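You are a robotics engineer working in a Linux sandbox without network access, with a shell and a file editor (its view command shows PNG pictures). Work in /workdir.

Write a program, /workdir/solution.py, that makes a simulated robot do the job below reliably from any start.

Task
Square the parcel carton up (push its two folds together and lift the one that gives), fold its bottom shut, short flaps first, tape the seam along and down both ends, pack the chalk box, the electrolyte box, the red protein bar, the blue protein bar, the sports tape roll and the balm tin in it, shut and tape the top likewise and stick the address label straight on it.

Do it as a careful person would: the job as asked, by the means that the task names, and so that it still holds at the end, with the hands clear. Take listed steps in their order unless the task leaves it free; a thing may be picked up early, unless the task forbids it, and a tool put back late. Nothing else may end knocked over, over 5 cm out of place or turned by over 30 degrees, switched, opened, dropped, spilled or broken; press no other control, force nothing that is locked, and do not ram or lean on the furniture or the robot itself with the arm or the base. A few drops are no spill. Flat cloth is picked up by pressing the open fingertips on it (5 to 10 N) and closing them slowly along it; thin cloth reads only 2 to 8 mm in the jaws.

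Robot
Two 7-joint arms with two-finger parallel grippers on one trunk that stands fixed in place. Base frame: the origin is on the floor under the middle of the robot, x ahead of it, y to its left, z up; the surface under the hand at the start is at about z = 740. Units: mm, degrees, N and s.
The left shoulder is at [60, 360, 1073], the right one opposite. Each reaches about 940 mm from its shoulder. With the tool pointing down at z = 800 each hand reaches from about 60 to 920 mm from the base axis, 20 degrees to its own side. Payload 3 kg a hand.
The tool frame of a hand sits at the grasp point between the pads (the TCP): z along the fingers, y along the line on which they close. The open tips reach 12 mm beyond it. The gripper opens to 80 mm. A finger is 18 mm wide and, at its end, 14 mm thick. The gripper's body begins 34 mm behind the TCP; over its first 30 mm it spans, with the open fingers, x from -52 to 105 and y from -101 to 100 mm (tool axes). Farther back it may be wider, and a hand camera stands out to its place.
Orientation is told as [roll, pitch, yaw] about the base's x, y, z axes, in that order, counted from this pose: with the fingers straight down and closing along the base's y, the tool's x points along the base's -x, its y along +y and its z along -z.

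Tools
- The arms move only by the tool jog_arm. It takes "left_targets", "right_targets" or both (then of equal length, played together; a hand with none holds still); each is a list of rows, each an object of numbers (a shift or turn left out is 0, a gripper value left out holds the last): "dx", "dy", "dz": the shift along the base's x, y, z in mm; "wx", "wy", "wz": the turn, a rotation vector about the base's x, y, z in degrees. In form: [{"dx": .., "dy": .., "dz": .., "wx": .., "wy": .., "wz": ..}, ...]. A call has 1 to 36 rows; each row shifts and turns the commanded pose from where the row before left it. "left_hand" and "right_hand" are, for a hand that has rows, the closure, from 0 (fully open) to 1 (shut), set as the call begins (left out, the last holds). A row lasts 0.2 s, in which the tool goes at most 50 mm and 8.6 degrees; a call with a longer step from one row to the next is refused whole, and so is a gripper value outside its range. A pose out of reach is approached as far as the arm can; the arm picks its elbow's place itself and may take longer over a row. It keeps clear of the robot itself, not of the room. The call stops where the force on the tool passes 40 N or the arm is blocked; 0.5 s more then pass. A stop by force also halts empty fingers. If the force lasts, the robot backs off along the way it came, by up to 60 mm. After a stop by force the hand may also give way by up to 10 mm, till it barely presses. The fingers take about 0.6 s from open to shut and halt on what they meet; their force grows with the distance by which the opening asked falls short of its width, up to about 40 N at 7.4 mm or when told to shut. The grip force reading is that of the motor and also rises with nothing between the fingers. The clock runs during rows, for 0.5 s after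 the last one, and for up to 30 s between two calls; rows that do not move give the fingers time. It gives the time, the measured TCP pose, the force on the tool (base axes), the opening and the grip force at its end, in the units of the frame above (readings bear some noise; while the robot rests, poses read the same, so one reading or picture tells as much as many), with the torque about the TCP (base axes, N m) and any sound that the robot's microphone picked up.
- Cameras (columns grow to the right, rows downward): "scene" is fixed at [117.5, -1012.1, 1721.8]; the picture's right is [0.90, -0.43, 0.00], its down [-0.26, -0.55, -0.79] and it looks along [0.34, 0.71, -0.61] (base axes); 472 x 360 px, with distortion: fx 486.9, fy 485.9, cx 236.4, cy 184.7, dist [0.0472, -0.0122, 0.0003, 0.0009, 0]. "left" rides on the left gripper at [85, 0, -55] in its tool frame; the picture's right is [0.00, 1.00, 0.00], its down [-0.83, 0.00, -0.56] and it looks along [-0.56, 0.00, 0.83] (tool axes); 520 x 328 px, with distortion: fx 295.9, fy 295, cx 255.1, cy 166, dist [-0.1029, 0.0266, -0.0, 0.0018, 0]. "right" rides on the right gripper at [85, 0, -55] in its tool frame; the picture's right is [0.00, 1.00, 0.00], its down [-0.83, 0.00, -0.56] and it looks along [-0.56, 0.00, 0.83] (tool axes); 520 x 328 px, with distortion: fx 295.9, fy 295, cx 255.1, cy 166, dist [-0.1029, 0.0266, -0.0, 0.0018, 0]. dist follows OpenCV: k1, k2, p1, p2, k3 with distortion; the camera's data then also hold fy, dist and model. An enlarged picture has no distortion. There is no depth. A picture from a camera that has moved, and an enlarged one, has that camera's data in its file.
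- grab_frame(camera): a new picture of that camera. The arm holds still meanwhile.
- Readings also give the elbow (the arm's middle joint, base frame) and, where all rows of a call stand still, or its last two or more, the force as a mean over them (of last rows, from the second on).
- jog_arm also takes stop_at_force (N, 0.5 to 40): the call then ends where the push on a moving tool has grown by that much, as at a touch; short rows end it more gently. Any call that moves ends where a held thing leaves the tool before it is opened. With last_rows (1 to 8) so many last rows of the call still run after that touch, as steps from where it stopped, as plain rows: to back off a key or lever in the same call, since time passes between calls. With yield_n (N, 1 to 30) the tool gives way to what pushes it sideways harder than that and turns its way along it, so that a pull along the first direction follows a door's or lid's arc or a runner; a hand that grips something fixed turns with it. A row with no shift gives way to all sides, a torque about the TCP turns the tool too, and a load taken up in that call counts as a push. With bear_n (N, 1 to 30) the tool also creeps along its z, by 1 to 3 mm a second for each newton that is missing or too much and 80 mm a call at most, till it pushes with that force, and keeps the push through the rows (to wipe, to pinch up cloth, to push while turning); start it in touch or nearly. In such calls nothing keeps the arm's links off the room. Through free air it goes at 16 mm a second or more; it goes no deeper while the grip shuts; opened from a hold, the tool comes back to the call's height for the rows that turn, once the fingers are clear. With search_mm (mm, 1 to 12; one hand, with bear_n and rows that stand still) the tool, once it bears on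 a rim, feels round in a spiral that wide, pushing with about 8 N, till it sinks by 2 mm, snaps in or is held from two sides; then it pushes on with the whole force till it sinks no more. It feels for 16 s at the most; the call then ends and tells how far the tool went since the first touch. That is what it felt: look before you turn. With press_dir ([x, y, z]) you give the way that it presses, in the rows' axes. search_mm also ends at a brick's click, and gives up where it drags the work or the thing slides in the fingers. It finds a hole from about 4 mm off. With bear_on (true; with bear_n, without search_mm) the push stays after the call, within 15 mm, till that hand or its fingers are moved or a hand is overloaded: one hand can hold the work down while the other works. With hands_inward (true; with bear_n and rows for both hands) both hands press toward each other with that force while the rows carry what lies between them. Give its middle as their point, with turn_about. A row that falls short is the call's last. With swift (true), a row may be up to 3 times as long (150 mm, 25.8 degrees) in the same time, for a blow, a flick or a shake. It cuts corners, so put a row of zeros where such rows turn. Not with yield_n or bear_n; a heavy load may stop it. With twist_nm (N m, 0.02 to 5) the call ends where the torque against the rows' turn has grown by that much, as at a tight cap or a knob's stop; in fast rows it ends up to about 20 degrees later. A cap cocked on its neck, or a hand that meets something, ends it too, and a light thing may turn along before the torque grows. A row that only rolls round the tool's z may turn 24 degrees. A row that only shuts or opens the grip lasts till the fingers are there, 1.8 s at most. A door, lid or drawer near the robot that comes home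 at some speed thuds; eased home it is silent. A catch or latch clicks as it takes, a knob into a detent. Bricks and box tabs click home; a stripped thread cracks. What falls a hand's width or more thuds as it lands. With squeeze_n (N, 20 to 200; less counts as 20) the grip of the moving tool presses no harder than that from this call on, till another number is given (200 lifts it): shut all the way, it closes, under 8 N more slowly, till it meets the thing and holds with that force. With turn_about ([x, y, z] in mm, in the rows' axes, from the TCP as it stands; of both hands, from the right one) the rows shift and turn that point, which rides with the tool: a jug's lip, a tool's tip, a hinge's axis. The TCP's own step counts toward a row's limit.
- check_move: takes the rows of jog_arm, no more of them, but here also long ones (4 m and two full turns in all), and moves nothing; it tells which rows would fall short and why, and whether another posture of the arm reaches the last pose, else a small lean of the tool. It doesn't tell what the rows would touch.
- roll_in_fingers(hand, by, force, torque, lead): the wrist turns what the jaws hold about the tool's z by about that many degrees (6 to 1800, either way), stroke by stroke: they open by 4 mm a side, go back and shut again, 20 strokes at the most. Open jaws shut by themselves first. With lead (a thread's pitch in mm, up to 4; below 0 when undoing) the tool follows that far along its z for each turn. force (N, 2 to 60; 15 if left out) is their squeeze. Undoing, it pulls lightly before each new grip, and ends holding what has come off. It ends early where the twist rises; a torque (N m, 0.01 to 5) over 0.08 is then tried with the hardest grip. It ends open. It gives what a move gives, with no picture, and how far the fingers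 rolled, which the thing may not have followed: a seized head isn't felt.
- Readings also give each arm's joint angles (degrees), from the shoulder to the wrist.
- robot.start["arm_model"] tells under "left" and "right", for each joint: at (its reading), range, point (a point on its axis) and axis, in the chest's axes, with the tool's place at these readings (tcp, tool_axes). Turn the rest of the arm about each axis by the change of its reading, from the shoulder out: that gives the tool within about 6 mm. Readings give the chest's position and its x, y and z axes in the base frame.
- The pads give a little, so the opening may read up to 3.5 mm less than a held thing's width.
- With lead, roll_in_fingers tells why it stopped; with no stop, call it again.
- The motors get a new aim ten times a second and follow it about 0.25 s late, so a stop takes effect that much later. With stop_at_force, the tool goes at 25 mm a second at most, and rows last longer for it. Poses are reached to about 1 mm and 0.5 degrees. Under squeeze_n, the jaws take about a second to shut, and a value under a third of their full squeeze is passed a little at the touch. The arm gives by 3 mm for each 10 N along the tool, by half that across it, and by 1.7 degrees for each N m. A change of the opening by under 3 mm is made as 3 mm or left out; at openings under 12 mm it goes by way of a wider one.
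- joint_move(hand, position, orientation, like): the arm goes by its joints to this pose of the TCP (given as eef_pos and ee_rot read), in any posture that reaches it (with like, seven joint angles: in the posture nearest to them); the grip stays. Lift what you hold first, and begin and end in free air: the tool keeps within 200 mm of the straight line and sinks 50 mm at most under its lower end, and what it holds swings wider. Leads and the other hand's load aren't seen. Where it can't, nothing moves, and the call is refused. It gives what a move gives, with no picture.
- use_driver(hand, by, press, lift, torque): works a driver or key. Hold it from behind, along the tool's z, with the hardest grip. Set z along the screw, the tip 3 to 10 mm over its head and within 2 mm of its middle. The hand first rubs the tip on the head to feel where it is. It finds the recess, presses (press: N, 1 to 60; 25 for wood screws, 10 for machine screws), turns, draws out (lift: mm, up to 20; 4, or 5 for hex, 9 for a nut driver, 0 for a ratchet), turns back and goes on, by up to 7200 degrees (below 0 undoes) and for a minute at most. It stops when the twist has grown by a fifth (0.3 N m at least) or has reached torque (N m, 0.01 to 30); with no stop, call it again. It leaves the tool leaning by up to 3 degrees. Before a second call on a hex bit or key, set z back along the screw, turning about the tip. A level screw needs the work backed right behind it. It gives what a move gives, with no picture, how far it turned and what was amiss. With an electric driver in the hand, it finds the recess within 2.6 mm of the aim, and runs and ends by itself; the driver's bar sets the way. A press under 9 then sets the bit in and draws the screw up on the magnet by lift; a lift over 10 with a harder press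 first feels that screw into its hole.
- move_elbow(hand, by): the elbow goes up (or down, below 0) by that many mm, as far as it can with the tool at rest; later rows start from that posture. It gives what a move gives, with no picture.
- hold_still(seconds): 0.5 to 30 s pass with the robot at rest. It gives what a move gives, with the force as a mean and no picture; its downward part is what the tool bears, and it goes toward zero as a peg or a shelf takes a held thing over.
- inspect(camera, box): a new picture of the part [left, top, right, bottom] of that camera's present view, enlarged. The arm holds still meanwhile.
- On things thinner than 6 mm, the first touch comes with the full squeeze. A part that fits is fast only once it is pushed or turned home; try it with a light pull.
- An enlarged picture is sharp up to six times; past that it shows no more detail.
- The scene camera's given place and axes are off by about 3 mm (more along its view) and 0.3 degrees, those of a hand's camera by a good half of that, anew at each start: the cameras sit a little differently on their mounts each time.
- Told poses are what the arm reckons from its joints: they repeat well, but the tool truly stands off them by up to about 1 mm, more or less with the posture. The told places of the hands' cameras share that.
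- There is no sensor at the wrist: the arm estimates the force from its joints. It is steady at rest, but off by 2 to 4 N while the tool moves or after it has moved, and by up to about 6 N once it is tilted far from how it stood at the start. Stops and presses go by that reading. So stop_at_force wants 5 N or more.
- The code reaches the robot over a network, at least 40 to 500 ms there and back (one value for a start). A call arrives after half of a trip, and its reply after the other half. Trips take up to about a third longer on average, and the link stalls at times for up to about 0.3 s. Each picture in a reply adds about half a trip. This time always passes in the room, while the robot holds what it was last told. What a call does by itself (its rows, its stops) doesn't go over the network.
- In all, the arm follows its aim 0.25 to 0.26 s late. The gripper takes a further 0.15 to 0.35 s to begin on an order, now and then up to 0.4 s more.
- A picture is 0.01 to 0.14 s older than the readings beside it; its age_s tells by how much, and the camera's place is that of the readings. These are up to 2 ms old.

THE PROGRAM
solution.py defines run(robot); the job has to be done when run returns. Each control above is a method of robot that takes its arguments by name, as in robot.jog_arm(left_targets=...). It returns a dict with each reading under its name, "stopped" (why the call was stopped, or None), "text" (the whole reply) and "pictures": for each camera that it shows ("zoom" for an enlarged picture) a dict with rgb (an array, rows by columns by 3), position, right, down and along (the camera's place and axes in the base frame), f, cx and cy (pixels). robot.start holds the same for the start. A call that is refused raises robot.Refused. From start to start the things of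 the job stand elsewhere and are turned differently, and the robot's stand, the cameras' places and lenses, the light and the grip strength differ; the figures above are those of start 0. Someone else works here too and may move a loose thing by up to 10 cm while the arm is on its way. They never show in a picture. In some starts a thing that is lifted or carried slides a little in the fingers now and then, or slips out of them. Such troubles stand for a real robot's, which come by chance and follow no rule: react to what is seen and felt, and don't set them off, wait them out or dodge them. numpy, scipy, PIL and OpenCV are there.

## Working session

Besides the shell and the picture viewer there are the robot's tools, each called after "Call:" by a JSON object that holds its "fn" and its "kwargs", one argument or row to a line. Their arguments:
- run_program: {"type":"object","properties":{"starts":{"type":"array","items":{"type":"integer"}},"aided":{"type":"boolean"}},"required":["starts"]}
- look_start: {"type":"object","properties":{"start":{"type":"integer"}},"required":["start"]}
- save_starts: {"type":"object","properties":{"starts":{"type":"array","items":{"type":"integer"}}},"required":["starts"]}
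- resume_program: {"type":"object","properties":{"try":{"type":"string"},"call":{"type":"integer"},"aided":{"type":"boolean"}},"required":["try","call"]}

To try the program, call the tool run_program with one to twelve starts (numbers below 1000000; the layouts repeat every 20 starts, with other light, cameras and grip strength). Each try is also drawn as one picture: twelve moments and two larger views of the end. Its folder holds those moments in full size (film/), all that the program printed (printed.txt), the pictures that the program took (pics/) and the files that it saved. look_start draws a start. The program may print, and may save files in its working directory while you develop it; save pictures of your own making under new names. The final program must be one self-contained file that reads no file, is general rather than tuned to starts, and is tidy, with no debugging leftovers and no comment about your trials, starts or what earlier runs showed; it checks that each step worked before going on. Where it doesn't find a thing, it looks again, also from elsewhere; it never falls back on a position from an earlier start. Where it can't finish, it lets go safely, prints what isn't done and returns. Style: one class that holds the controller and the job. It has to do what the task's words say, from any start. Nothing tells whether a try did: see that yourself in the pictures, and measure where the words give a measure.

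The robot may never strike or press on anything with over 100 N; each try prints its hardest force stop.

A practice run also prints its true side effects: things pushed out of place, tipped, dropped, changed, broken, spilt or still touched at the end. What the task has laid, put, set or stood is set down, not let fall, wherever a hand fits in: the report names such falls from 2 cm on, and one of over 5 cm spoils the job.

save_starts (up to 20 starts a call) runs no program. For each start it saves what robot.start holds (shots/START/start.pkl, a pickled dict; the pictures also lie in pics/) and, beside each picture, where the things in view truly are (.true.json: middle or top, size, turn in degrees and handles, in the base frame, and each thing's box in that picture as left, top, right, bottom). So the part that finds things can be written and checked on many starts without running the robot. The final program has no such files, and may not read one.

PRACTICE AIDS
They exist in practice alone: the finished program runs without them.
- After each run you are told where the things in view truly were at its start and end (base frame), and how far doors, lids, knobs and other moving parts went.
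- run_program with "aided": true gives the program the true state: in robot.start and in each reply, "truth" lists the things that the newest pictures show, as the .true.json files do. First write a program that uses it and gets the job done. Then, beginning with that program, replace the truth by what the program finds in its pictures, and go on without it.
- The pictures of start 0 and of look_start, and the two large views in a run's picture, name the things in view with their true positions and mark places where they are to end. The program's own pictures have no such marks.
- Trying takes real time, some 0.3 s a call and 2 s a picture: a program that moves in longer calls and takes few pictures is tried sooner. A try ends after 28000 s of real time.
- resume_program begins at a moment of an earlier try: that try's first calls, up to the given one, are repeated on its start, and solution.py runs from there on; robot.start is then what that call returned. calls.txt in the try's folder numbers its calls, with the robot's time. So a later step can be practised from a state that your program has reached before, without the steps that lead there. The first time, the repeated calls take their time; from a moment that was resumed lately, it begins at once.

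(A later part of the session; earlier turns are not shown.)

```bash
    def holds(self, name):
        return abs(self.opening("left") - ITEMS[name].width + 1) < 6

    def pick(self, name):
        """Lifts an item by its narrow sides; tells if it is in the fingers."""
        it = ITEMS[name]
        opening = min(80, it.width + 26)

        def grasp(turn):
            centre, length, _ = self.place(name)
            toward = rot(Z, turn) @ length
            return centre - toward * (it.middle - it.reach) + Z * max(it.height - 4, 17), lean(toward, it.tilt)

        def merit(turn):
            grip = grasp(turn)
            return min(10, self.hand_room(grip, opening, name)) * 3 + min(20, self.plan("left", [grip])[0])

        self.set_jaws("left", opening)
        for height in (130, 45):
            for _ in self.sightings(name, "left"):
                if height > 100:
                    turn = max(range(0, 360, 180 if it.length > it.width else 30), key=merit)
                    self.swing("left", [shifted(grasp(turn), Z * height), grasp(turn)])
                else:
                    self.move(left=shifted(grasp(turn), Z * height))
        grip = grasp(turn)
        self.trace("room %d" % self.hand_room(grip, opening, name))
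        if not self.move(left=grip, step=10, stop_at_force=12, may_stop=True):
            self.set_jaws("left", 0, 7, squeeze_n=20)
        self.take("left", grip, (placed(THINGS[name].shape()[0], self.poses[name]) - grip[0]) @ grip[1])
        if self.holds(name):
            self.nudge("left", Z * 130, step=20, may_stop=True)
        if not self.holds(name):
            self.release("left", opening)
            self.move(left=shifted(grip, Z * 130))
        return self.holds(name)

    def put_in(self, name):
        """Sets the item in the left hand down on its pile; tells if it lies in the carton."""
        it = ITEMS[name]

        def at(height, inward=0):
            return centre + far * it.side * (it.reach - inward) + Z * height, lean(far * it.side, it.tilt)

        low = it.floor + max(it.height - 4, 17) + 1.5
        rest = self.poses.pop(name)
        for centre, s, far in self.sightings("carton", "left", "right"):
            self.swing("left", [at(350), at(low)])
        self.trace("inhand %.2f %s" % (lambda q, p: (q, (p - rest).round(1)))(*fit([carried(self.look("left"), self.pose("left"), self.taken["left"][0])], THINGS[name], rest)))
        self.move(left=at(225, 14))
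        why = self.move(left=[at(168, 14), at(166), at(low)], step=8, stop_at_force=10, may_stop=True)
        self.trace("in %s %.1f" % (why, self.pose("left")[0][2] - TABLE - low), "left")
        self.release("left", min(80, it.width + 16))
        self.move(left=[at(168), at(230)], step=15)
        self.move(left=at(350))
        seen = share(self.look("left"), [block(it.width, it.length, it.floor + it.height, it.floor + it.height,
                                               (0, -it.side * it.middle))], self.poses["carton"],
                     *THINGS[name].patch[0])
        self.trace("packed %.2f" % seen, "left")
        return True

    # ---- the label ----

    def stick_label(self):
        """Lays the label on the near flap, along the seam, and presses it down all over."""
        def hold(height):
            back = np.interp(height, [34, 50, 70, 85], [103, 98, 86, 73.5])
            return middle + s * (52 - back) + Z * height, frame(s * cos(40) - Z * sin(40), Z)

        def dab(along, height):
            return middle + s * along + Z * (14.9 + height), lean(-s, 30)

        self.take_label()
        self.set_jaws("left", 30)
        for centre, s, far in self.sightings("carton", "left"):
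            middle = centre - far * 45 + Z * UPRIGHT
            self.swing("right", [hold(130), hold(34)])
            self.swing("left", [dab(130, 90), dab(45, 0), dab(-50, 0)])
        self.trace("over", "left")
        self.move(right=[hold(h) for h in (85, 70, 50, 34)], step=6)
        self.move(left=dab(42, 15))
        self.move(left=dab(42, -3), step=3)
        self.trace("press", "left")
        self.release("right", 16)
        self.nudge("right", -s * 32 + Z * 8, step=3)
        self.nudge("right", -s * 60 + Z * 80)
        for opening in (4, 30, 50):
            self.move(left=[dab(45, 8)] * 3, jaws=dict(left=opening), step=20)
            self.move(left=[dab(along, h) for along in np.linspace(45, -50, 7) for h in (5, 1, -3, -3, 5)], step=20)
        self.nudge("left", Z * 100 + s * 40)
        self.park(*HANDS)
        self.trace("end", "left")

    def take_label(self):
        """Pinches the label's free end and lifts it off the feeder."""
        self.set_jaws("right", 36)
        for centre, d, _ in self.sightings("label", "right"):
            tool = frame(d * cos(42) - Z * sin(42), Z)
            grip = centre - d * 44 + Z * 80 - tool[:, 2] * 12, tool
            self.swing("right", [shifted(grip, Z * 70 - d * 60), shifted(grip, -d * 40), grip, shifted(grip, Z * 150)])
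        self.move(right=shifted(grip, -d * 40))
        self.move(right=grip, step=8)
        self.set_jaws("right", 0)
        self.trace("label", "right")
        self.nudge("right", Z * 130 - d * 26, step=5)
        self.take("right", grip, block(80, 0, 20, 115) + (0, -10, 0))


def run(robot):
    Packer(robot).run()
EOF
python3 - <<'EOF'
s=open('/workdir/src/a_head.py').read()
s=s.replace("from scipy.spatial.transform","from scipy.spatial import cKDTree\nfrom scipy.spatial.transform").replace('"shape weights patch starts bodies ground"','"shape weights patch starts bodies ground least"')
open('/workdir/src/a_head.py','w').write(s)
s=open('/workdir/src/c_see.py').read()
s=s.replace("0, height, 0)], 0)","0, height, 0)], 0, 0.85)")
s=s.replace("it.height, 0)], 0.6)","it.height, 0)], 0.6, 0.88 if it.colour == \"white\" else 0.65)")
s=s.replace("55, 0)], 0.2),","55, 0)], 0.2, 0.85),").replace("75, 0)], 0.05),","75, 0)], 0.05, 0.9),").replace("0.36)], 0),","0.36)], 0, 0.92),")
s=s.replace('''TAPE_POSTURE = (-86, 58, 98, 131, -112, 16, 70)
''','''TAPE_POSTURE = (-86, 58, 98, 131, -112, 16, 70)
PARK_POSTURE = dict(left=(0, -10, 0, 110, 0, 70, 70), right=(0, -10, 0, 110, 0, 70, 70))
''')
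s=s.replace('''SEAM = 115 ''','''BEST_SITE = vec(520, -20, TABLE)
WORK_ROOM = np.vstack([block(364, 132, 0, 0), block(310, 166, 0, 0), block(250, 196, 0, 0), block(120, 196, 0, 0),
                       *[block(80, width, 45, 45, (-205, 0)) for width in (210, 105, 0)], [(-170, -190, 150)]])
SEAM = 115 ''')
s=s.replace('''# ---- the things ----''','''def table_edge(view):
    """How near to the robot the table is seen to reach."""
    mask = cv2.morphologyEx(shows(view, "table").astype(np.uint8), cv2.MORPH_OPEN, np.ones((7, 7)))
    labels, stats = cv2.connectedComponentsWithStats(mask)[1:3]
    pixels = np.argwhere(labels == 1 + np.argmax(stats[1:, 4]))[:, ::-1]
    return np.percentile(ground(view, pixels, 0)[:, 0], 0.3)


# ---- the things ----''')
open('/workdir/src/c_see.py','w').write(s)
EOF
```

```text
(no output)
```

```bash
cd /workdir && ls -la . src dev && wc -l src/*.py
```

```text
.:
total 88
drwxr-xr-x   9 agent agent  4096 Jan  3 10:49 .
drwxr-xr-x  22 root  root   4096 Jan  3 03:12 ..
drwxr-xr-x   2 agent agent  4096 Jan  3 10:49 dev
drwxr-xr-x   3 agent agent  4096 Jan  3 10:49 old
drwxr-xr-x   2 agent agent  4096 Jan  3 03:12 pics
drwxr-xr-x 105 agent agent  4096 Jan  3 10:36 runs
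drwxr-xr-x  22 agent agent  4096 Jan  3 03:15 shots
-rw-r--r--   1 agent agent 37038 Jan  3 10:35 solution.py
drwxr-xr-x   2 agent agent  4096 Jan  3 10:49 src
drwxr-xr-x   3 agent agent  4096 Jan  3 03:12 start0

dev:
total 144
drwxr-xr-x 2 agent agent  4096 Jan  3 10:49 .
drwxr-xr-x 9 agent agent  4096 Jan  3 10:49 ..
-rw-r--r-- 1 agent agent 14818 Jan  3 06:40 base.py
-rw-r--r-- 1 agent agent  2756 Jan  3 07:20 col.py
-rw-r--r-- 1 agent agent  2514 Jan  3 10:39 cstat.py
-rw-r--r-- 1 agent agent  5403 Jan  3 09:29 dbg.py
-rw-r--r-- 1 agent agent   565 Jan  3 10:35 e1.py
-rw-r--r-- 1 agent agent  1327 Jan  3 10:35 e_label.py
-rw-r--r-- 1 agent agent  5040 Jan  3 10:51 found.pkl
-rw-r--r-- 1 agent agent  1456 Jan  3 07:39 k1.py
-rw-r--r-- 1 agent agent  1165 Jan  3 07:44 k2.py
-rw-r--r-- 1 agent agent  2044 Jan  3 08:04 k3.py
-rw-r--r-- 1 agent agent   985 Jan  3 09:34 k5.py
-rw-r--r-- 1 agent agent  1482 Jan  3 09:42 k6.py
-rw-r--r-- 1 agent agent   822 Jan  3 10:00 k7.py
-rw-r--r-- 1 agent agent   880 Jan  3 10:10 k8.py
-rw-r--r-- 1 agent agent  4387 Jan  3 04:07 kin.py
-rw-r--r-- 1 agent agent  2183 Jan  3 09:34 kk.py
-rwxr-xr-x 1 agent agent    55 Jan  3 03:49 last.sh
-rw-r--r-- 1 agent agent  1136 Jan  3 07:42 lay.py
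-rw-r--r-- 1 agent agent  2768 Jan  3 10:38 lays.py
-rwxr-xr-x 1 agent agent   148 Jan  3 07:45 mk.sh
-rw-r--r-- 1 agent agent   679 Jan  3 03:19 mont.py
-rw-r--r-- 1 agent agent  1599 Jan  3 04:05 ortho.py
-rw-r--r-- 1 agent agent  1391 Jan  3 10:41 p1.py
-rw-r--r-- 1 agent agent   837 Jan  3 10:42 p2.py
-rw-r--r-- 1 agent agent  1434 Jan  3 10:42 p3.py
-rw-r--r-- 1 agent agent  1490 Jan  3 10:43 p4.py
-rw-r--r-- 1 agent agent   962 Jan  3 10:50 p5.py
-rw-r--r-- 1 agent agent  1436 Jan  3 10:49 pv.py

src:
total 80
drwxr-xr-x 2 agent agent  4096 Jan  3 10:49 .
drwxr-xr-x 9 agent agent  4096 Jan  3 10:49 ..
-rw-r--r-- 1 agent agent  4369 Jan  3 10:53 a_head.py
-rw-r--r-- 1 agent agent  4119 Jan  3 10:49 b_arm.py
-rw-r--r-- 1 agent agent 14018 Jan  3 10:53 c_see.py
-rw-r--r-- 1 agent agent 40343 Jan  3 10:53 d_job.py
  132 src/a_head.py
   80 src/b_arm.py
  266 src/c_see.py
  800 src/d_job.py
 1278 total
```

```bash
cd /workdir && cat src/a_head.py src/b_arm.py
```

```text
"""Erects, packs, tapes and labels a parcel carton with two arms.

Lengths are in mm, angles in degrees. A hand's pose is (place of the TCP, tool axes); a thing's pose is (x, y, yaw).
At the carton, s runs along its seam to the robot's left, and far runs across the seam, away from the robot.
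"""
from collections import namedtuple
from functools import partial

import cv2
import numpy as np
from scipy.optimize import minimize
from scipy.spatial import cKDTree
from scipy.spatial.transform import Rotation

HANDS = ("left", "right")
X, Y, Z = np.eye(3)
DOWN = np.diag([-1.0, 1.0, -1.0])   # the tool's axes at roll = pitch = yaw = 0
CAMERA = np.array([85.0, 0, -55])   # in the tool's axes
TABLE = 740.0

Arm = namedtuple("Arm", "at low high points axes tcp tool")
View = namedtuple("View", "colour eye lens")
Thing = namedtuple("Thing", "shape weights patch starts bodies ground least")
Item = namedtuple("Item", "length width height colour side floor middle reach tilt")


class Trouble(Exception):
    """A step did not work."""


# ---- geometry ----

def vec(*a):
    return np.array(a, float)


def unit(v):
    return np.asarray(v, float) / np.linalg.norm(v)


def sin(deg):
    return np.sin(np.radians(deg))


def cos(deg):
    return np.cos(np.radians(deg))


def level(deg):
    """The horizontal direction with this heading."""
    return vec(cos(deg), sin(deg), 0)


def heading(v):
    return float(np.degrees(np.arctan2(v[1], v[0])))


def wrap(deg, period=360):
    return (deg + period / 2) % period - period / 2


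def rot(axis, deg):
    return Rotation.from_rotvec(unit(axis) * deg, degrees=True).as_matrix()


def frame(z, y):
    """Axes with this z, and y as near to the given one as may be."""
    z = unit(z)
    y = unit(y - z * (y @ z))
    return np.column_stack([np.cross(y, z), y, z])


def lean(toward, deg, camera_behind=True):
    """Fingers down, tips leaning toward a direction, jaws closing level; the camera ahead or behind."""
    y = np.cross(Z, toward)
    return frame(toward * sin(deg) - Z * cos(deg), y if camera_behind else -y)


def viewpoint(target, toward, slant, distance):
    """The hand's pose in which its camera looks at a target, slanting so many degrees from plumb toward a direction."""
    tool = lean(toward, slant - 34)
    return target - (toward * sin(slant) - Z * cos(slant)) * distance - tool @ CAMERA, tool


def touching(spot, outward, tool):
    """The pose in which the foremost corner of the shut fingers lies on a spot of a face."""
    corner = vec(9, 14, 12) * np.clip(-tool.T @ outward / 0.15, -1, 1)
    return spot - tool @ vec(corner[0], corner[1], 12), tool


def between(a, b, step, turn):
    """How many steps lead from pose a to pose b."""
    angle = np.degrees(Rotation.from_matrix(b[1] @ a[1].T).magnitude())
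    return max(1, int(np.ceil(np.linalg.norm(b[0] - a[0]) / step)), int(np.ceil(angle / turn)))


def blend(a, b, n):
    """n poses that lead evenly from a to b."""
    turn = Rotation.from_matrix(b[1] @ a[1].T).as_rotvec()
    return [(a[0] + (b[0] - a[0]) * k, Rotation.from_rotvec(turn * k).as_matrix() @ a[1])
            for k in np.arange(1, n + 1) / n]


def shifted(pose, by):
    return pose[0] + by, pose[1]


def placed(points, pose):
    """Points given in a thing's own axes, when it stands on the table at a pose."""
    c, s = cos(pose[2]), sin(pose[2])
    return np.asarray(points) @ [[c, s, 0], [-s, c, 0], [0, 0, 1]] + (*pose[:2], TABLE)


def block(length, width, low, high, at=(0, 0)):
    return np.array([[at[0] + i * length / 2, at[1] + j * width / 2, z]
                     for z in (low, high) for i in (-1, 1) for j in (-1, 1)], float)


def disc(diameter, low, high, at=(0, 0)):
    return np.array([level(a) * diameter / 2 + (*at, z) for z in (low, high) for a in range(0, 360, 20)])


def distance(points, bodies, pose):
    """How far points keep from a thing, whose bodies are (x, y, half length, half width, rounding, height, taper)."""
    x, y, z = np.moveaxis((points - (*pose[:2], TABLE)) @ rot(Z, pose[2]), -1, 0)
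    gaps = []
    for u, v, length, width, rounding, height, taper in bodies:
        a, b = abs(x - u) - length + taper * z, abs(y - v) - width
        beside = np.hypot(a.clip(0), b.clip(0)) + np.maximum(a, b).clip(None, 0) - rounding
        gaps.append(np.maximum(beside, z - height))
    return np.min(gaps, axis=0)


# ---- the arms: each function works on many postures at once ----

def hull(opening):
    """Points on the outside of a hand, in the tool's axes."""
    return np.vstack([block(18, opening + 28, 12, 12), block(20, opening + 50, -20, -20),
                      *[block(50, width, -100, -37) for width in (204, 140, 70)], block(26, 36, -80, -44, (-39, 0)),
                      block(25, 25, -77, -53, (92, 0)), disc(100, -150, -150)[:18:2], disc(140, -230, -230)[:18:2]])


def read_arm(model, chest):
    return Arm(np.radians(model["at"]), *np.radians(model["range"]).T, np.array(model["point"]) + chest,
               np.array([unit(a) for a in model["axis"]]), np.array(model["tcp"]) + chest,
               Rotation.from_matrix(np.array(model["tool_axes"]).T).as_matrix())


def forward(arm, q):
    """The TCP, the tool's axes, and a point on and the direction of each joint's axis."""
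    R, shift = np.tile(np.eye(3), (len(q), 1, 1)), np.zeros((len(q), 3))
    points, axes = [], []
    for k in range(7):
        points.append(R @ arm.points[k] + shift)
        axes.append(R @ arm.axes[k])
        turn = Rotation.from_rotvec(np.outer(q[:, k] - arm.at[k], arm.axes[k])).as_matrix()
        shift = shift + np.einsum("nij,nj->ni", R, arm.points[k] - turn @ arm.points[k])
        R = R @ turn
    return R @ arm.tcp + shift, R @ arm.tool, np.stack(points, 1), np.stack(axes, 1)


def skeleton(arm, q):
    """Points about 55 mm under the arm's skin, from the base to the hand."""
    tcp, R, points, axes = forward(arm, q)
    back, across = R[:, :, 2], R[:, :, 1]
    knots = [points[:, 0] - 300 * Z, points[:, 0], points[:, 3], points[:, 4] + 40 * axes[:, 5], tcp - 240 * back,
             tcp - 70 * back, tcp - 70 * back + 55 * across, tcp - 70 * back - 55 * across]
    return np.stack([a + (b - a) * k for a, b in zip(knots, knots[1:]) for k in (0.25, 0.5, 0.75, 1)], 1)


def solve(arm, pose, q, rounds, other):
    """Postures near q for the pose, and the room they leave to the joint limits and to both arms."""
    for k in range(rounds + 1):
        tcp, R, points, axes = forward(arm, q)
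        miss = np.hstack([(pose[0] - tcp) / 300, Rotation.from_matrix(pose[1] @ R.transpose(0, 2, 1)).as_rotvec()])
        if k == rounds:
            break
        J = np.concatenate([np.cross(axes, tcp[:, None] - points) / 300, axes], 2).transpose(0, 2, 1)
        inverse = J.transpose(0, 2, 1) @ np.linalg.inv(J @ J.transpose(0, 2, 1) + 1e-3 * np.eye(6))
        dq = (inverse @ miss[..., None])[..., 0]
        if k < rounds - 3:
            away = np.exp((arm.low - q) / 0.3) - np.exp((q - arm.high) / 0.3)
            dq += 0.1 * ((np.eye(7) - inverse @ J) @ away[..., None])[..., 0]
        dq *= np.minimum(1, 0.4 / np.maximum(1e-9, abs(dq).max(1)))[:, None]
        q = np.clip(q + dq, arm.low, arm.high)
    room = np.degrees(np.minimum(q - arm.low, arm.high - q)).min(1)
    room -= np.maximum(0, 300 * np.linalg.norm(miss, axis=1) - 2)
    own = skeleton(arm, q)
    apart = np.linalg.norm(own[:, 8:, None] - other, axis=3).min((1, 2))
    folded = np.linalg.norm(own[:, 11:, None] - own[:, None, :4], axis=3).min((1, 2))
    elbow_up = points[:, 3, 2] - points[:, 0, 2]
    return q, np.min([room, (apart - 120) / 2, (folded - 120) / 2, elbow_up / 2], axis=0)


def best_posture(arm, path, near, other, keep):
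    """The room that the best posture leaves along a path, and that posture at its first pose.

    With keep, only postures of the same kind as near are tried.
    """
    seeds = np.random.default_rng(0).uniform(0.6 * arm.low, 0.6 * arm.high, (24, 7))
    seeds[:, :3] = seeds[:, :3] * 0.6 + vec(0, 0.5, 0)
    if keep:
        seeds = near + 0.2 * seeds[:8]
    first, room = solve(arm, path[0], np.vstack([near, seeds]), 30, other)
    q = first
    for a, b in zip(path, path[1:]):
        for pose in blend(a, b, between(a, b, 80, 20)):
            q, now = solve(arm, pose, q, 6, other)
            room = np.minimum(room, now)
    best = np.argmax(np.minimum(room, 35) - 2 * abs(first - near)[:, :5].sum(1) - 20 * (first[:, 1] < -0.8))
    return room[best], first[best]
```

```bash
cd /workdir && cat src/c_see.py
```

```text
# ---- seeing ----

TINTS = {   # log(red / green) and log(blue / green), once the camera's cast is taken out
    "table": [(-0.22, 0.115), (-0.29, 0.14)],
    "grey": [(0, 0)],
    "card": [(0.19, -0.275), (0.25, -0.4)],
    "red": [(0.3, 0), (0.6, 0), (1, -0.05)],
    "green": [(-0.25, -0.2), (-0.5, -0.35), (-0.8, -0.6)],
    "blue": [(-0.25, 0.3), (-0.45, 0.48), (-0.75, 0.58)],
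    "purple": [(0.2, 0.3), (0.28, 0.6)],
    "yellow": [(0.12, -0.6), (0.17, -0.9), (0.2, -1.4)],
    "orange": [(0.35, -0.6), (0.42, -0.85)],
    "white": [], "black": [], "hidden": []}
COLOURS = list(TINTS)
FINGER = [block(25, 21, -12, 13, (0, 7)), np.vstack([block(25, 18, -12, 0, (0, 10)), block(28, 28, -40, -25, (0, 18))])]


def tints(picture):
    """A picture's lens, and the tint and the lightness of each pixel once it is freed of distortion."""
    K = np.array([[picture["f"], 0, picture["cx"]], [0, picture["fy"], picture["cy"]], [0, 0, 1]])
    rgb = cv2.undistort(picture["rgb"], K, np.array(picture["dist"]))
    logs = np.log(cv2.GaussianBlur(rgb.astype(np.float32), (0, 0), 0.9) + 4)
    return K, logs[..., ::2] - logs[..., 1:2], logs[..., 1]


def rise(profile):
    """Where a profile rises most steeply."""
    slope = np.gradient(profile)
    around = np.argmax(slope[3:-3]) + np.arange(7)
    return np.average(around, weights=slope[around].clip(0) ** 2 + 1e-9)


def calibrate(pictures):
    """A hand camera's colour cast, the table's lightness in it, and how far it sits off its given place.

    The pictures show the table, and the wide open fingers, whose dark tips tell where the camera sits.
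    """
    lenses, tint, light = map(np.array, zip(*map(tints, pictures)))
    table = (tint[..., 0] < -0.1) & (tint[..., 1] > -0.05)
    (f, _, cx), (_, _, cy) = lenses[0][:2]
    mean = np.exp(light).mean(0)

    def span(centre, a, b):
        return slice(int(centre + f * a), int(centre + f * b))

    rows, left, right = span(cy, 0.23, 0.345), span(cx, -0.44, -0.31), span(cx, 0.31, 0.45)
    top = rows.start + np.mean([rise(-mean[rows, span(cx, a, a + 0.05)].mean(1)) for a in (-0.5, 0.45)])
    profile = mean[span(top, 0.065, 0.1)].mean(0)
    left, right = left.start + rise(profile[left]), right.start + rise(-profile[right])
    depth = 75.8 * f / (right - left)
    off = vec((cx - (left + right) / 2) * depth / f, 26.9 - (top - cy) * (depth - 3) / f, 100 - depth)
    return np.median(tint[table], axis=0) - TINTS["table"][0], np.median(light[table]), off * (abs(off).max() < 6)


def sort_colours(picture, calibration, hand, opening):
    """A view: the picture of a hand at a pose, with each pixel sorted under one of the colours."""
    cast, lightness, off = calibration
    K, tint, light = tints(picture)
    kinds, samples = zip(*[(k, t) for k, name in enumerate(COLOURS) for t in TINTS[name]])
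    colour = np.array(kinds, np.uint8)[((tint[:, :, None] - cast - samples) ** 2).sum(3).argmin(2)]
    grey = colour == COLOURS.index("grey")
    colour[grey & (light > lightness + 0.3)] = COLOURS.index("white")
    colour[(grey & (light < lightness - 0.6)) | (light < lightness - 1.5)] = COLOURS.index("black")
    axes = np.array([picture["right"], picture["down"], picture["along"]])
    view = View(colour, picture["position"] + off @ axes, K @ axes)
    for side in (1, -1):
        for part in FINGER:
            outline = project(view, hand[0] + ((part + Y * opening / 2) * (1, side, 1)) @ hand[1].T)
            cv2.fillConvexPoly(colour, cv2.convexHull(outline.astype(np.int32)), COLOURS.index("hidden"))
    return view


def carried(view, now, then):
    """A hand's view, as if the hand and what it holds were still at an earlier pose."""
    turn = then[1] @ now[1].T
    return View(view.colour, then[0] + turn @ (view.eye - now[0]), view.lens @ turn.T)


def project(view, points):
    p = (points - view.eye) @ view.lens.T
    return p[..., :2] / np.maximum(p[..., 2:], 5)


def ground(view, pixels, height):
    """Where the rays of these pixels meet the level at a height over the table."""
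    rays = np.c_[pixels, np.ones(len(pixels))] @ np.linalg.inv(view.lens).T
    return view.eye + rays * (TABLE + height - view.eye[2]) / np.minimum(rays[:, 2:], -0.05)


def shows(view, *colours):
    return np.isin(view.colour, [COLOURS.index(c) for c in colours])


def patches(view, colours, height, least, most):
    """The places, at a height, of the largest patches in these colours whose area in square mm lies in a range."""
    mask = cv2.morphologyEx(shows(view, *colours).astype(np.uint8), cv2.MORPH_OPEN, np.ones((3, 3)))
    stats, middles = cv2.connectedComponentsWithStats(mask)[2:]
    places = ground(view, middles[1:], height)
    areas = stats[1:, 4] * abs(np.cross(*[ground(view, middles[1:] + d, height) - places for d in np.eye(2)])[:, 2])
    return [places[k] for k in np.argsort(-areas) if least < areas[k] < most][:8]


def silhouette(view, parts, pose):
    """A window of a view around convex parts at a pose, and how far they cover each pixel in it, up to 255."""
    outlines = [project(view, placed(part, pose)) for part in parts]
    points, size = np.vstack(outlines), view.colour.shape[::-1]
    low = np.clip(points.min(0) - 8, 0, np.subtract(size, 1)).astype(int)
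    high = np.clip(points.max(0) + 9, low + 1, size).astype(int)
    cover = np.zeros((high - low)[::-1], np.uint8)
    for outline in outlines:
        cv2.fillConvexPoly(cover, cv2.convexHull(((outline - low) * 16).astype(np.int32)), 255, cv2.LINE_AA, 4)
    return np.s_[low[1]:high[1], low[0]:high[0]], cover


def share(view, parts, pose, *colours):
    """How much of what is seen of convex parts at a pose shows these colours."""
    window, cover = silhouette(view, parts, pose)
    seen = (cover > 127) & ~shows(view, "hidden")[window]
    return shows(view, *colours)[window][seen].sum() / (seen.sum() + 20)


def fit(views, thing, guess):
    """Moves a thing's silhouette from a guess to where it covers its colours best.

    Gives the quality of the match, up to 1, and the pose; what follows the yaw in it are the shape's arguments.
    """
    values = np.array([thing.weights[c] for c in COLOURS], np.float32)
    evidence = [cv2.GaussianBlur(values[view.colour], (0, 0), 1) for view in views]

    def cost(pose):
        parts = thing.shape(*pose[3:])
        found = [silhouette(view, parts, pose) for view in views]
        return abs(pose - guess).sum() - sum((e[w] * cover).sum() for e, (w, cover) in zip(evidence, found)) / 255

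    pose = np.array(guess, float)
    for size in (12, -6, 3, -1.5):
        simplex = pose + size * np.vstack([0 * pose, np.eye(len(pose))])
        pose = minimize(cost, pose, method="Nelder-Mead",
                        options=dict(initial_simplex=simplex, xatol=abs(size) / 12, fatol=np.inf)).x
    right = wrong = 0
    for view, e in zip(views, evidence):
        window, cover = silhouette(view, thing.shape(*pose[3:]), pose)
        inside = cover > 127
        ring = (cv2.dilate(cover, np.ones((15, 15))) > 127) & (cv2.dilate(cover, np.ones((3, 3))) < 128)
        right += e[window][inside].clip(0).sum()
        wrong += -e[window][inside].clip(None, 0).sum() + e[window][ring].clip(0).sum()
    return right / (right + wrong + 40), pose


def search(view, thing):
    """All matches of a thing in a view, as fit gives them; a small thing must be in full view and lie on the table."""
    matches = []
    for place in patches(view, *thing.patch):
        for start in thing.starts:
            quality, pose = fit([view], thing, np.r_[place[:2] + start[:2], start[2:]])
            if thing.ground:
                points = project(view, placed(np.vstack(thing.shape()), pose))
                whole = points.min() > 0 and (points < view.colour.shape[::-1]).all()
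                window, cover = silhouette(view, thing.shape(), pose)
                around = (cover < 128) & ~shows(view, "hidden")[window]
                quality *= whole * (shows(view, "hidden")[window][cover > 127].sum() < 0.2 * (cover > 127).sum())
                quality *= min(1, shows(view, "table", "card")[window][around].sum() / (around.sum() + 1) / thing.ground)
            matches.append((quality, pose))
    return matches


def table_edge(view):
    """How near to the robot the table is seen to reach."""
    mask = cv2.morphologyEx(shows(view, "table").astype(np.uint8), cv2.MORPH_OPEN, np.ones((7, 7)))
    labels, stats = cv2.connectedComponentsWithStats(mask)[1:3]
    pixels = np.argwhere(labels == 1 + np.argmax(stats[1:, 4]))[:, ::-1]
    return np.percentile(ground(view, pixels, 0)[:, 0], 0.3)


# ---- the things ----

ON_LEGS, UPRIGHT = 189, 105         # the height of the carton's upper hinges: on its open top flaps, or on its bottom
GUN_GRIP = vec(-45, -17.5, 29)      # in the gun's axes: x toward the roller, y toward the blade's side
GUN_ROLLER = vec(141.5, -50.5, 29)
GUN_TOOL = rot(Y, -24) @ np.diag([1.0, -1.0, -1.0])
GUN_HULL = np.vstack([disc(116, 0, 58, (35, 8.5))[::3], block(26, 26, 0, 56, GUN_ROLLER[:2]), [(-155, -17, 29)]])
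BRACE_POSTURE = (-30, 42, 65, 105, -3, 68, -116)
TAPE_POSTURE = (-86, 58, 98, 131, -112, 16, 70)
PARK_POSTURE = dict(left=(0, -10, 0, 110, 0, 70, 70), right=(0, -10, 0, 110, 0, 70, 70))

# The items go on two piles, one on each side of the seam: floor is the height that one lies at, middle and reach
# are how far its middle and the TCP are off the seam, and tilt is how far the fingers lean toward the near wall.
ITEMS = {
    "chalk box": Item(70, 50, 34, "white", 1, 4, 46, 23, -3),
    "electrolyte box": Item(82, 46, 26, "green", -1, 4, 38, 38, 12),
    "red protein bar": Item(90, 32, 19, "red", -1, 30, 36, 37, 12),
    "blue protein bar": Item(90, 32, 19, "blue", -1, 49, 36, 37, 12),
    "sports tape roll": Item(52, 52, 25, "purple", 1, 38, 40, 36, 10),
    "balm tin": Item(52, 52, 22, "yellow", 1, 63, 40, 38, 12)}


def weights(rest, **given):
    """How much each colour speaks for a thing."""
    return {**dict.fromkeys(COLOURS, rest), "table": -1, "hidden": 0, **given}


def tube(slant, height):
    """The four walls of the carton, sheared to a slant and standing on end."""
    corners = [121.5 * i * X + 87.5 * j * level(slant) for i, j in ((1, 1), (1, -1), (-1, -1), (-1, 1))]
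    return [np.array([a, b, a + Z * height, b + Z * height]) for a, b in zip(corners, corners[1:] + corners[:1])]


def lying_tube(slant):
    return [wall[:, [0, 2, 1]] + (0, -135.5, 1.5 + 87.5 * sin(slant)) for wall in tube(slant, 271)]


def flap(top, outward, angle):
    """The flap on the side with this heading, folded in by an angle."""
    reach, width = (121.5, 170) if outward % 180 == 0 else (87, 240)
    out, side = level(outward), level(outward + 90)
    return np.array([out * reach + side * k * width / 2 + Z * (top - 2) + r * (Z * cos(angle) - out * sin(angle))
                     for k in (-1, 1) for r in (0, 85)])


def open_carton(top, *angles):
    """The walls, with the near and the far flap and, if there are four angles, the left and the right one."""
    return [block(246, 177, 0, top - 2)] + [flap(top, *both) for both in zip((90, 270, 0, 180), angles)]


def carton(shape, starts, length, width, height):
    return Thing(shape, weights(-0.2, card=1, orange=0.3, yellow=0), (["card"], height / 2, 15000, 1e6), starts,
                 [(0, 0, length / 2, width / 2, 0, height, 0)], 0, 0.85)


def item(it):
    round_one = it.length == it.width
    parts = [disc(it.length, 0, it.height) if round_one else block(it.length, it.width, 0, it.height)]
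    plain = dict.fromkeys(("white", "grey", "black"), 1 if it.colour == "white" else 0)
    return Thing(lambda: parts, weights(-1, **{**plain, it.colour: 1}),
                 (list(plain) if it.colour == "white" else [it.colour], it.height / 2, 400, 12000),
                 [(0, 0, yaw) for yaw in ((0,) if round_one else (0, 60, 120))],
                 [(0, 0, it.length / 2, it.width / 2, 0, it.height, 0)], 0.6, 0.88 if it.colour == "white" else 0.65)


FLAT = carton(lambda: [block(410, 101, 0, 9), block(404, 271, 0, 9)], [(0, 0, -90)], 410, 271, 12)
LYING_TUBE = carton(lying_tube, [(0, 0, -90, 45)], 370, 271, 150)
STANDING_TUBE = carton(partial(tube, height=271), [(0, 0, 115, 50), (0, 0, 115, 90)], 330, 180, 271)
ON_ITS_SIDE = carton(lambda: [block(246, 189, 0, 177)], [(0, 0, -70)], 246, 189, 177)
OPEN = {top: carton(partial(open_carton, top), [(0, 0, 115, 0, 0, 0, 0)], 246, 177, top + 84)
        for top in (ON_LEGS, UPRIGHT)}
HALF_OPEN = {top: thing._replace(starts=[(0, 0, 115, 0, 0)]) for top, thing in OPEN.items()}
SHUT = {top: carton(lambda top=top: [block(246, 177, 0, top)], [(0, 0, 115)], 246, 177, top) for top in OPEN}
THINGS = {
    "carton": FLAT,
    "tape gun": Thing(lambda: [disc(75, 53, 54, (35, 8.5)), block(130, 21, 12, 46, (-87, -17.5))],
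                      weights(-0.5, red=1), (["red"], 53, 3000, 9000), [(-35, -8, 0)],
                      [(-88, -17.5, 65, 11, 0, 46, 0), (35, 8.5, 0, 0, 55, 56, 0), (135, -42, 8, 8, 12, 55, 0)], 0.2, 0.85),
    "label": Thing(lambda: [block(114, 76, 75, 75)], weights(-1, white=1, grey=-0.1), (["white"], 75, 3000, 12000),
                   [(0, 0, 0)], [(26, 0, 59, 60, 0, 75, 0), (0, 0, 57, 38, 0, 75, 0)], 0.05, 0.9),
    "leaflet": Thing(lambda: [np.vstack([block(0, 420, 0, 0, (-96, 0)), block(0, 420, 265, 265)])],
                     weights(0, white=1, card=0.5, orange=0.5), (["white"], 0, 15000, 1e6), [(0, 0, 0)],
                     [(0, 0, 96, 215, 0, 265, 0.36)], 0, 0.92),
    **{name: item(it) for name, it in ITEMS.items()}}

SURVEY = [((480, 400), (480, -400)), ((760, 380), (740, -80)), ((700, 60), (700, -460))]   # for each hand to look at
BEST_SITE = vec(520, -20, TABLE)
WORK_ROOM = np.vstack([block(364, 132, 0, 0), block(310, 166, 0, 0), block(250, 196, 0, 0), block(120, 196, 0, 0),
                       *[block(80, width, 45, 45, (-205, 0)) for width in (210, 105, 0)], [(-170, -190, 150)]])
SEAM = 115                          # the heading of the seam that suits both arms
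```

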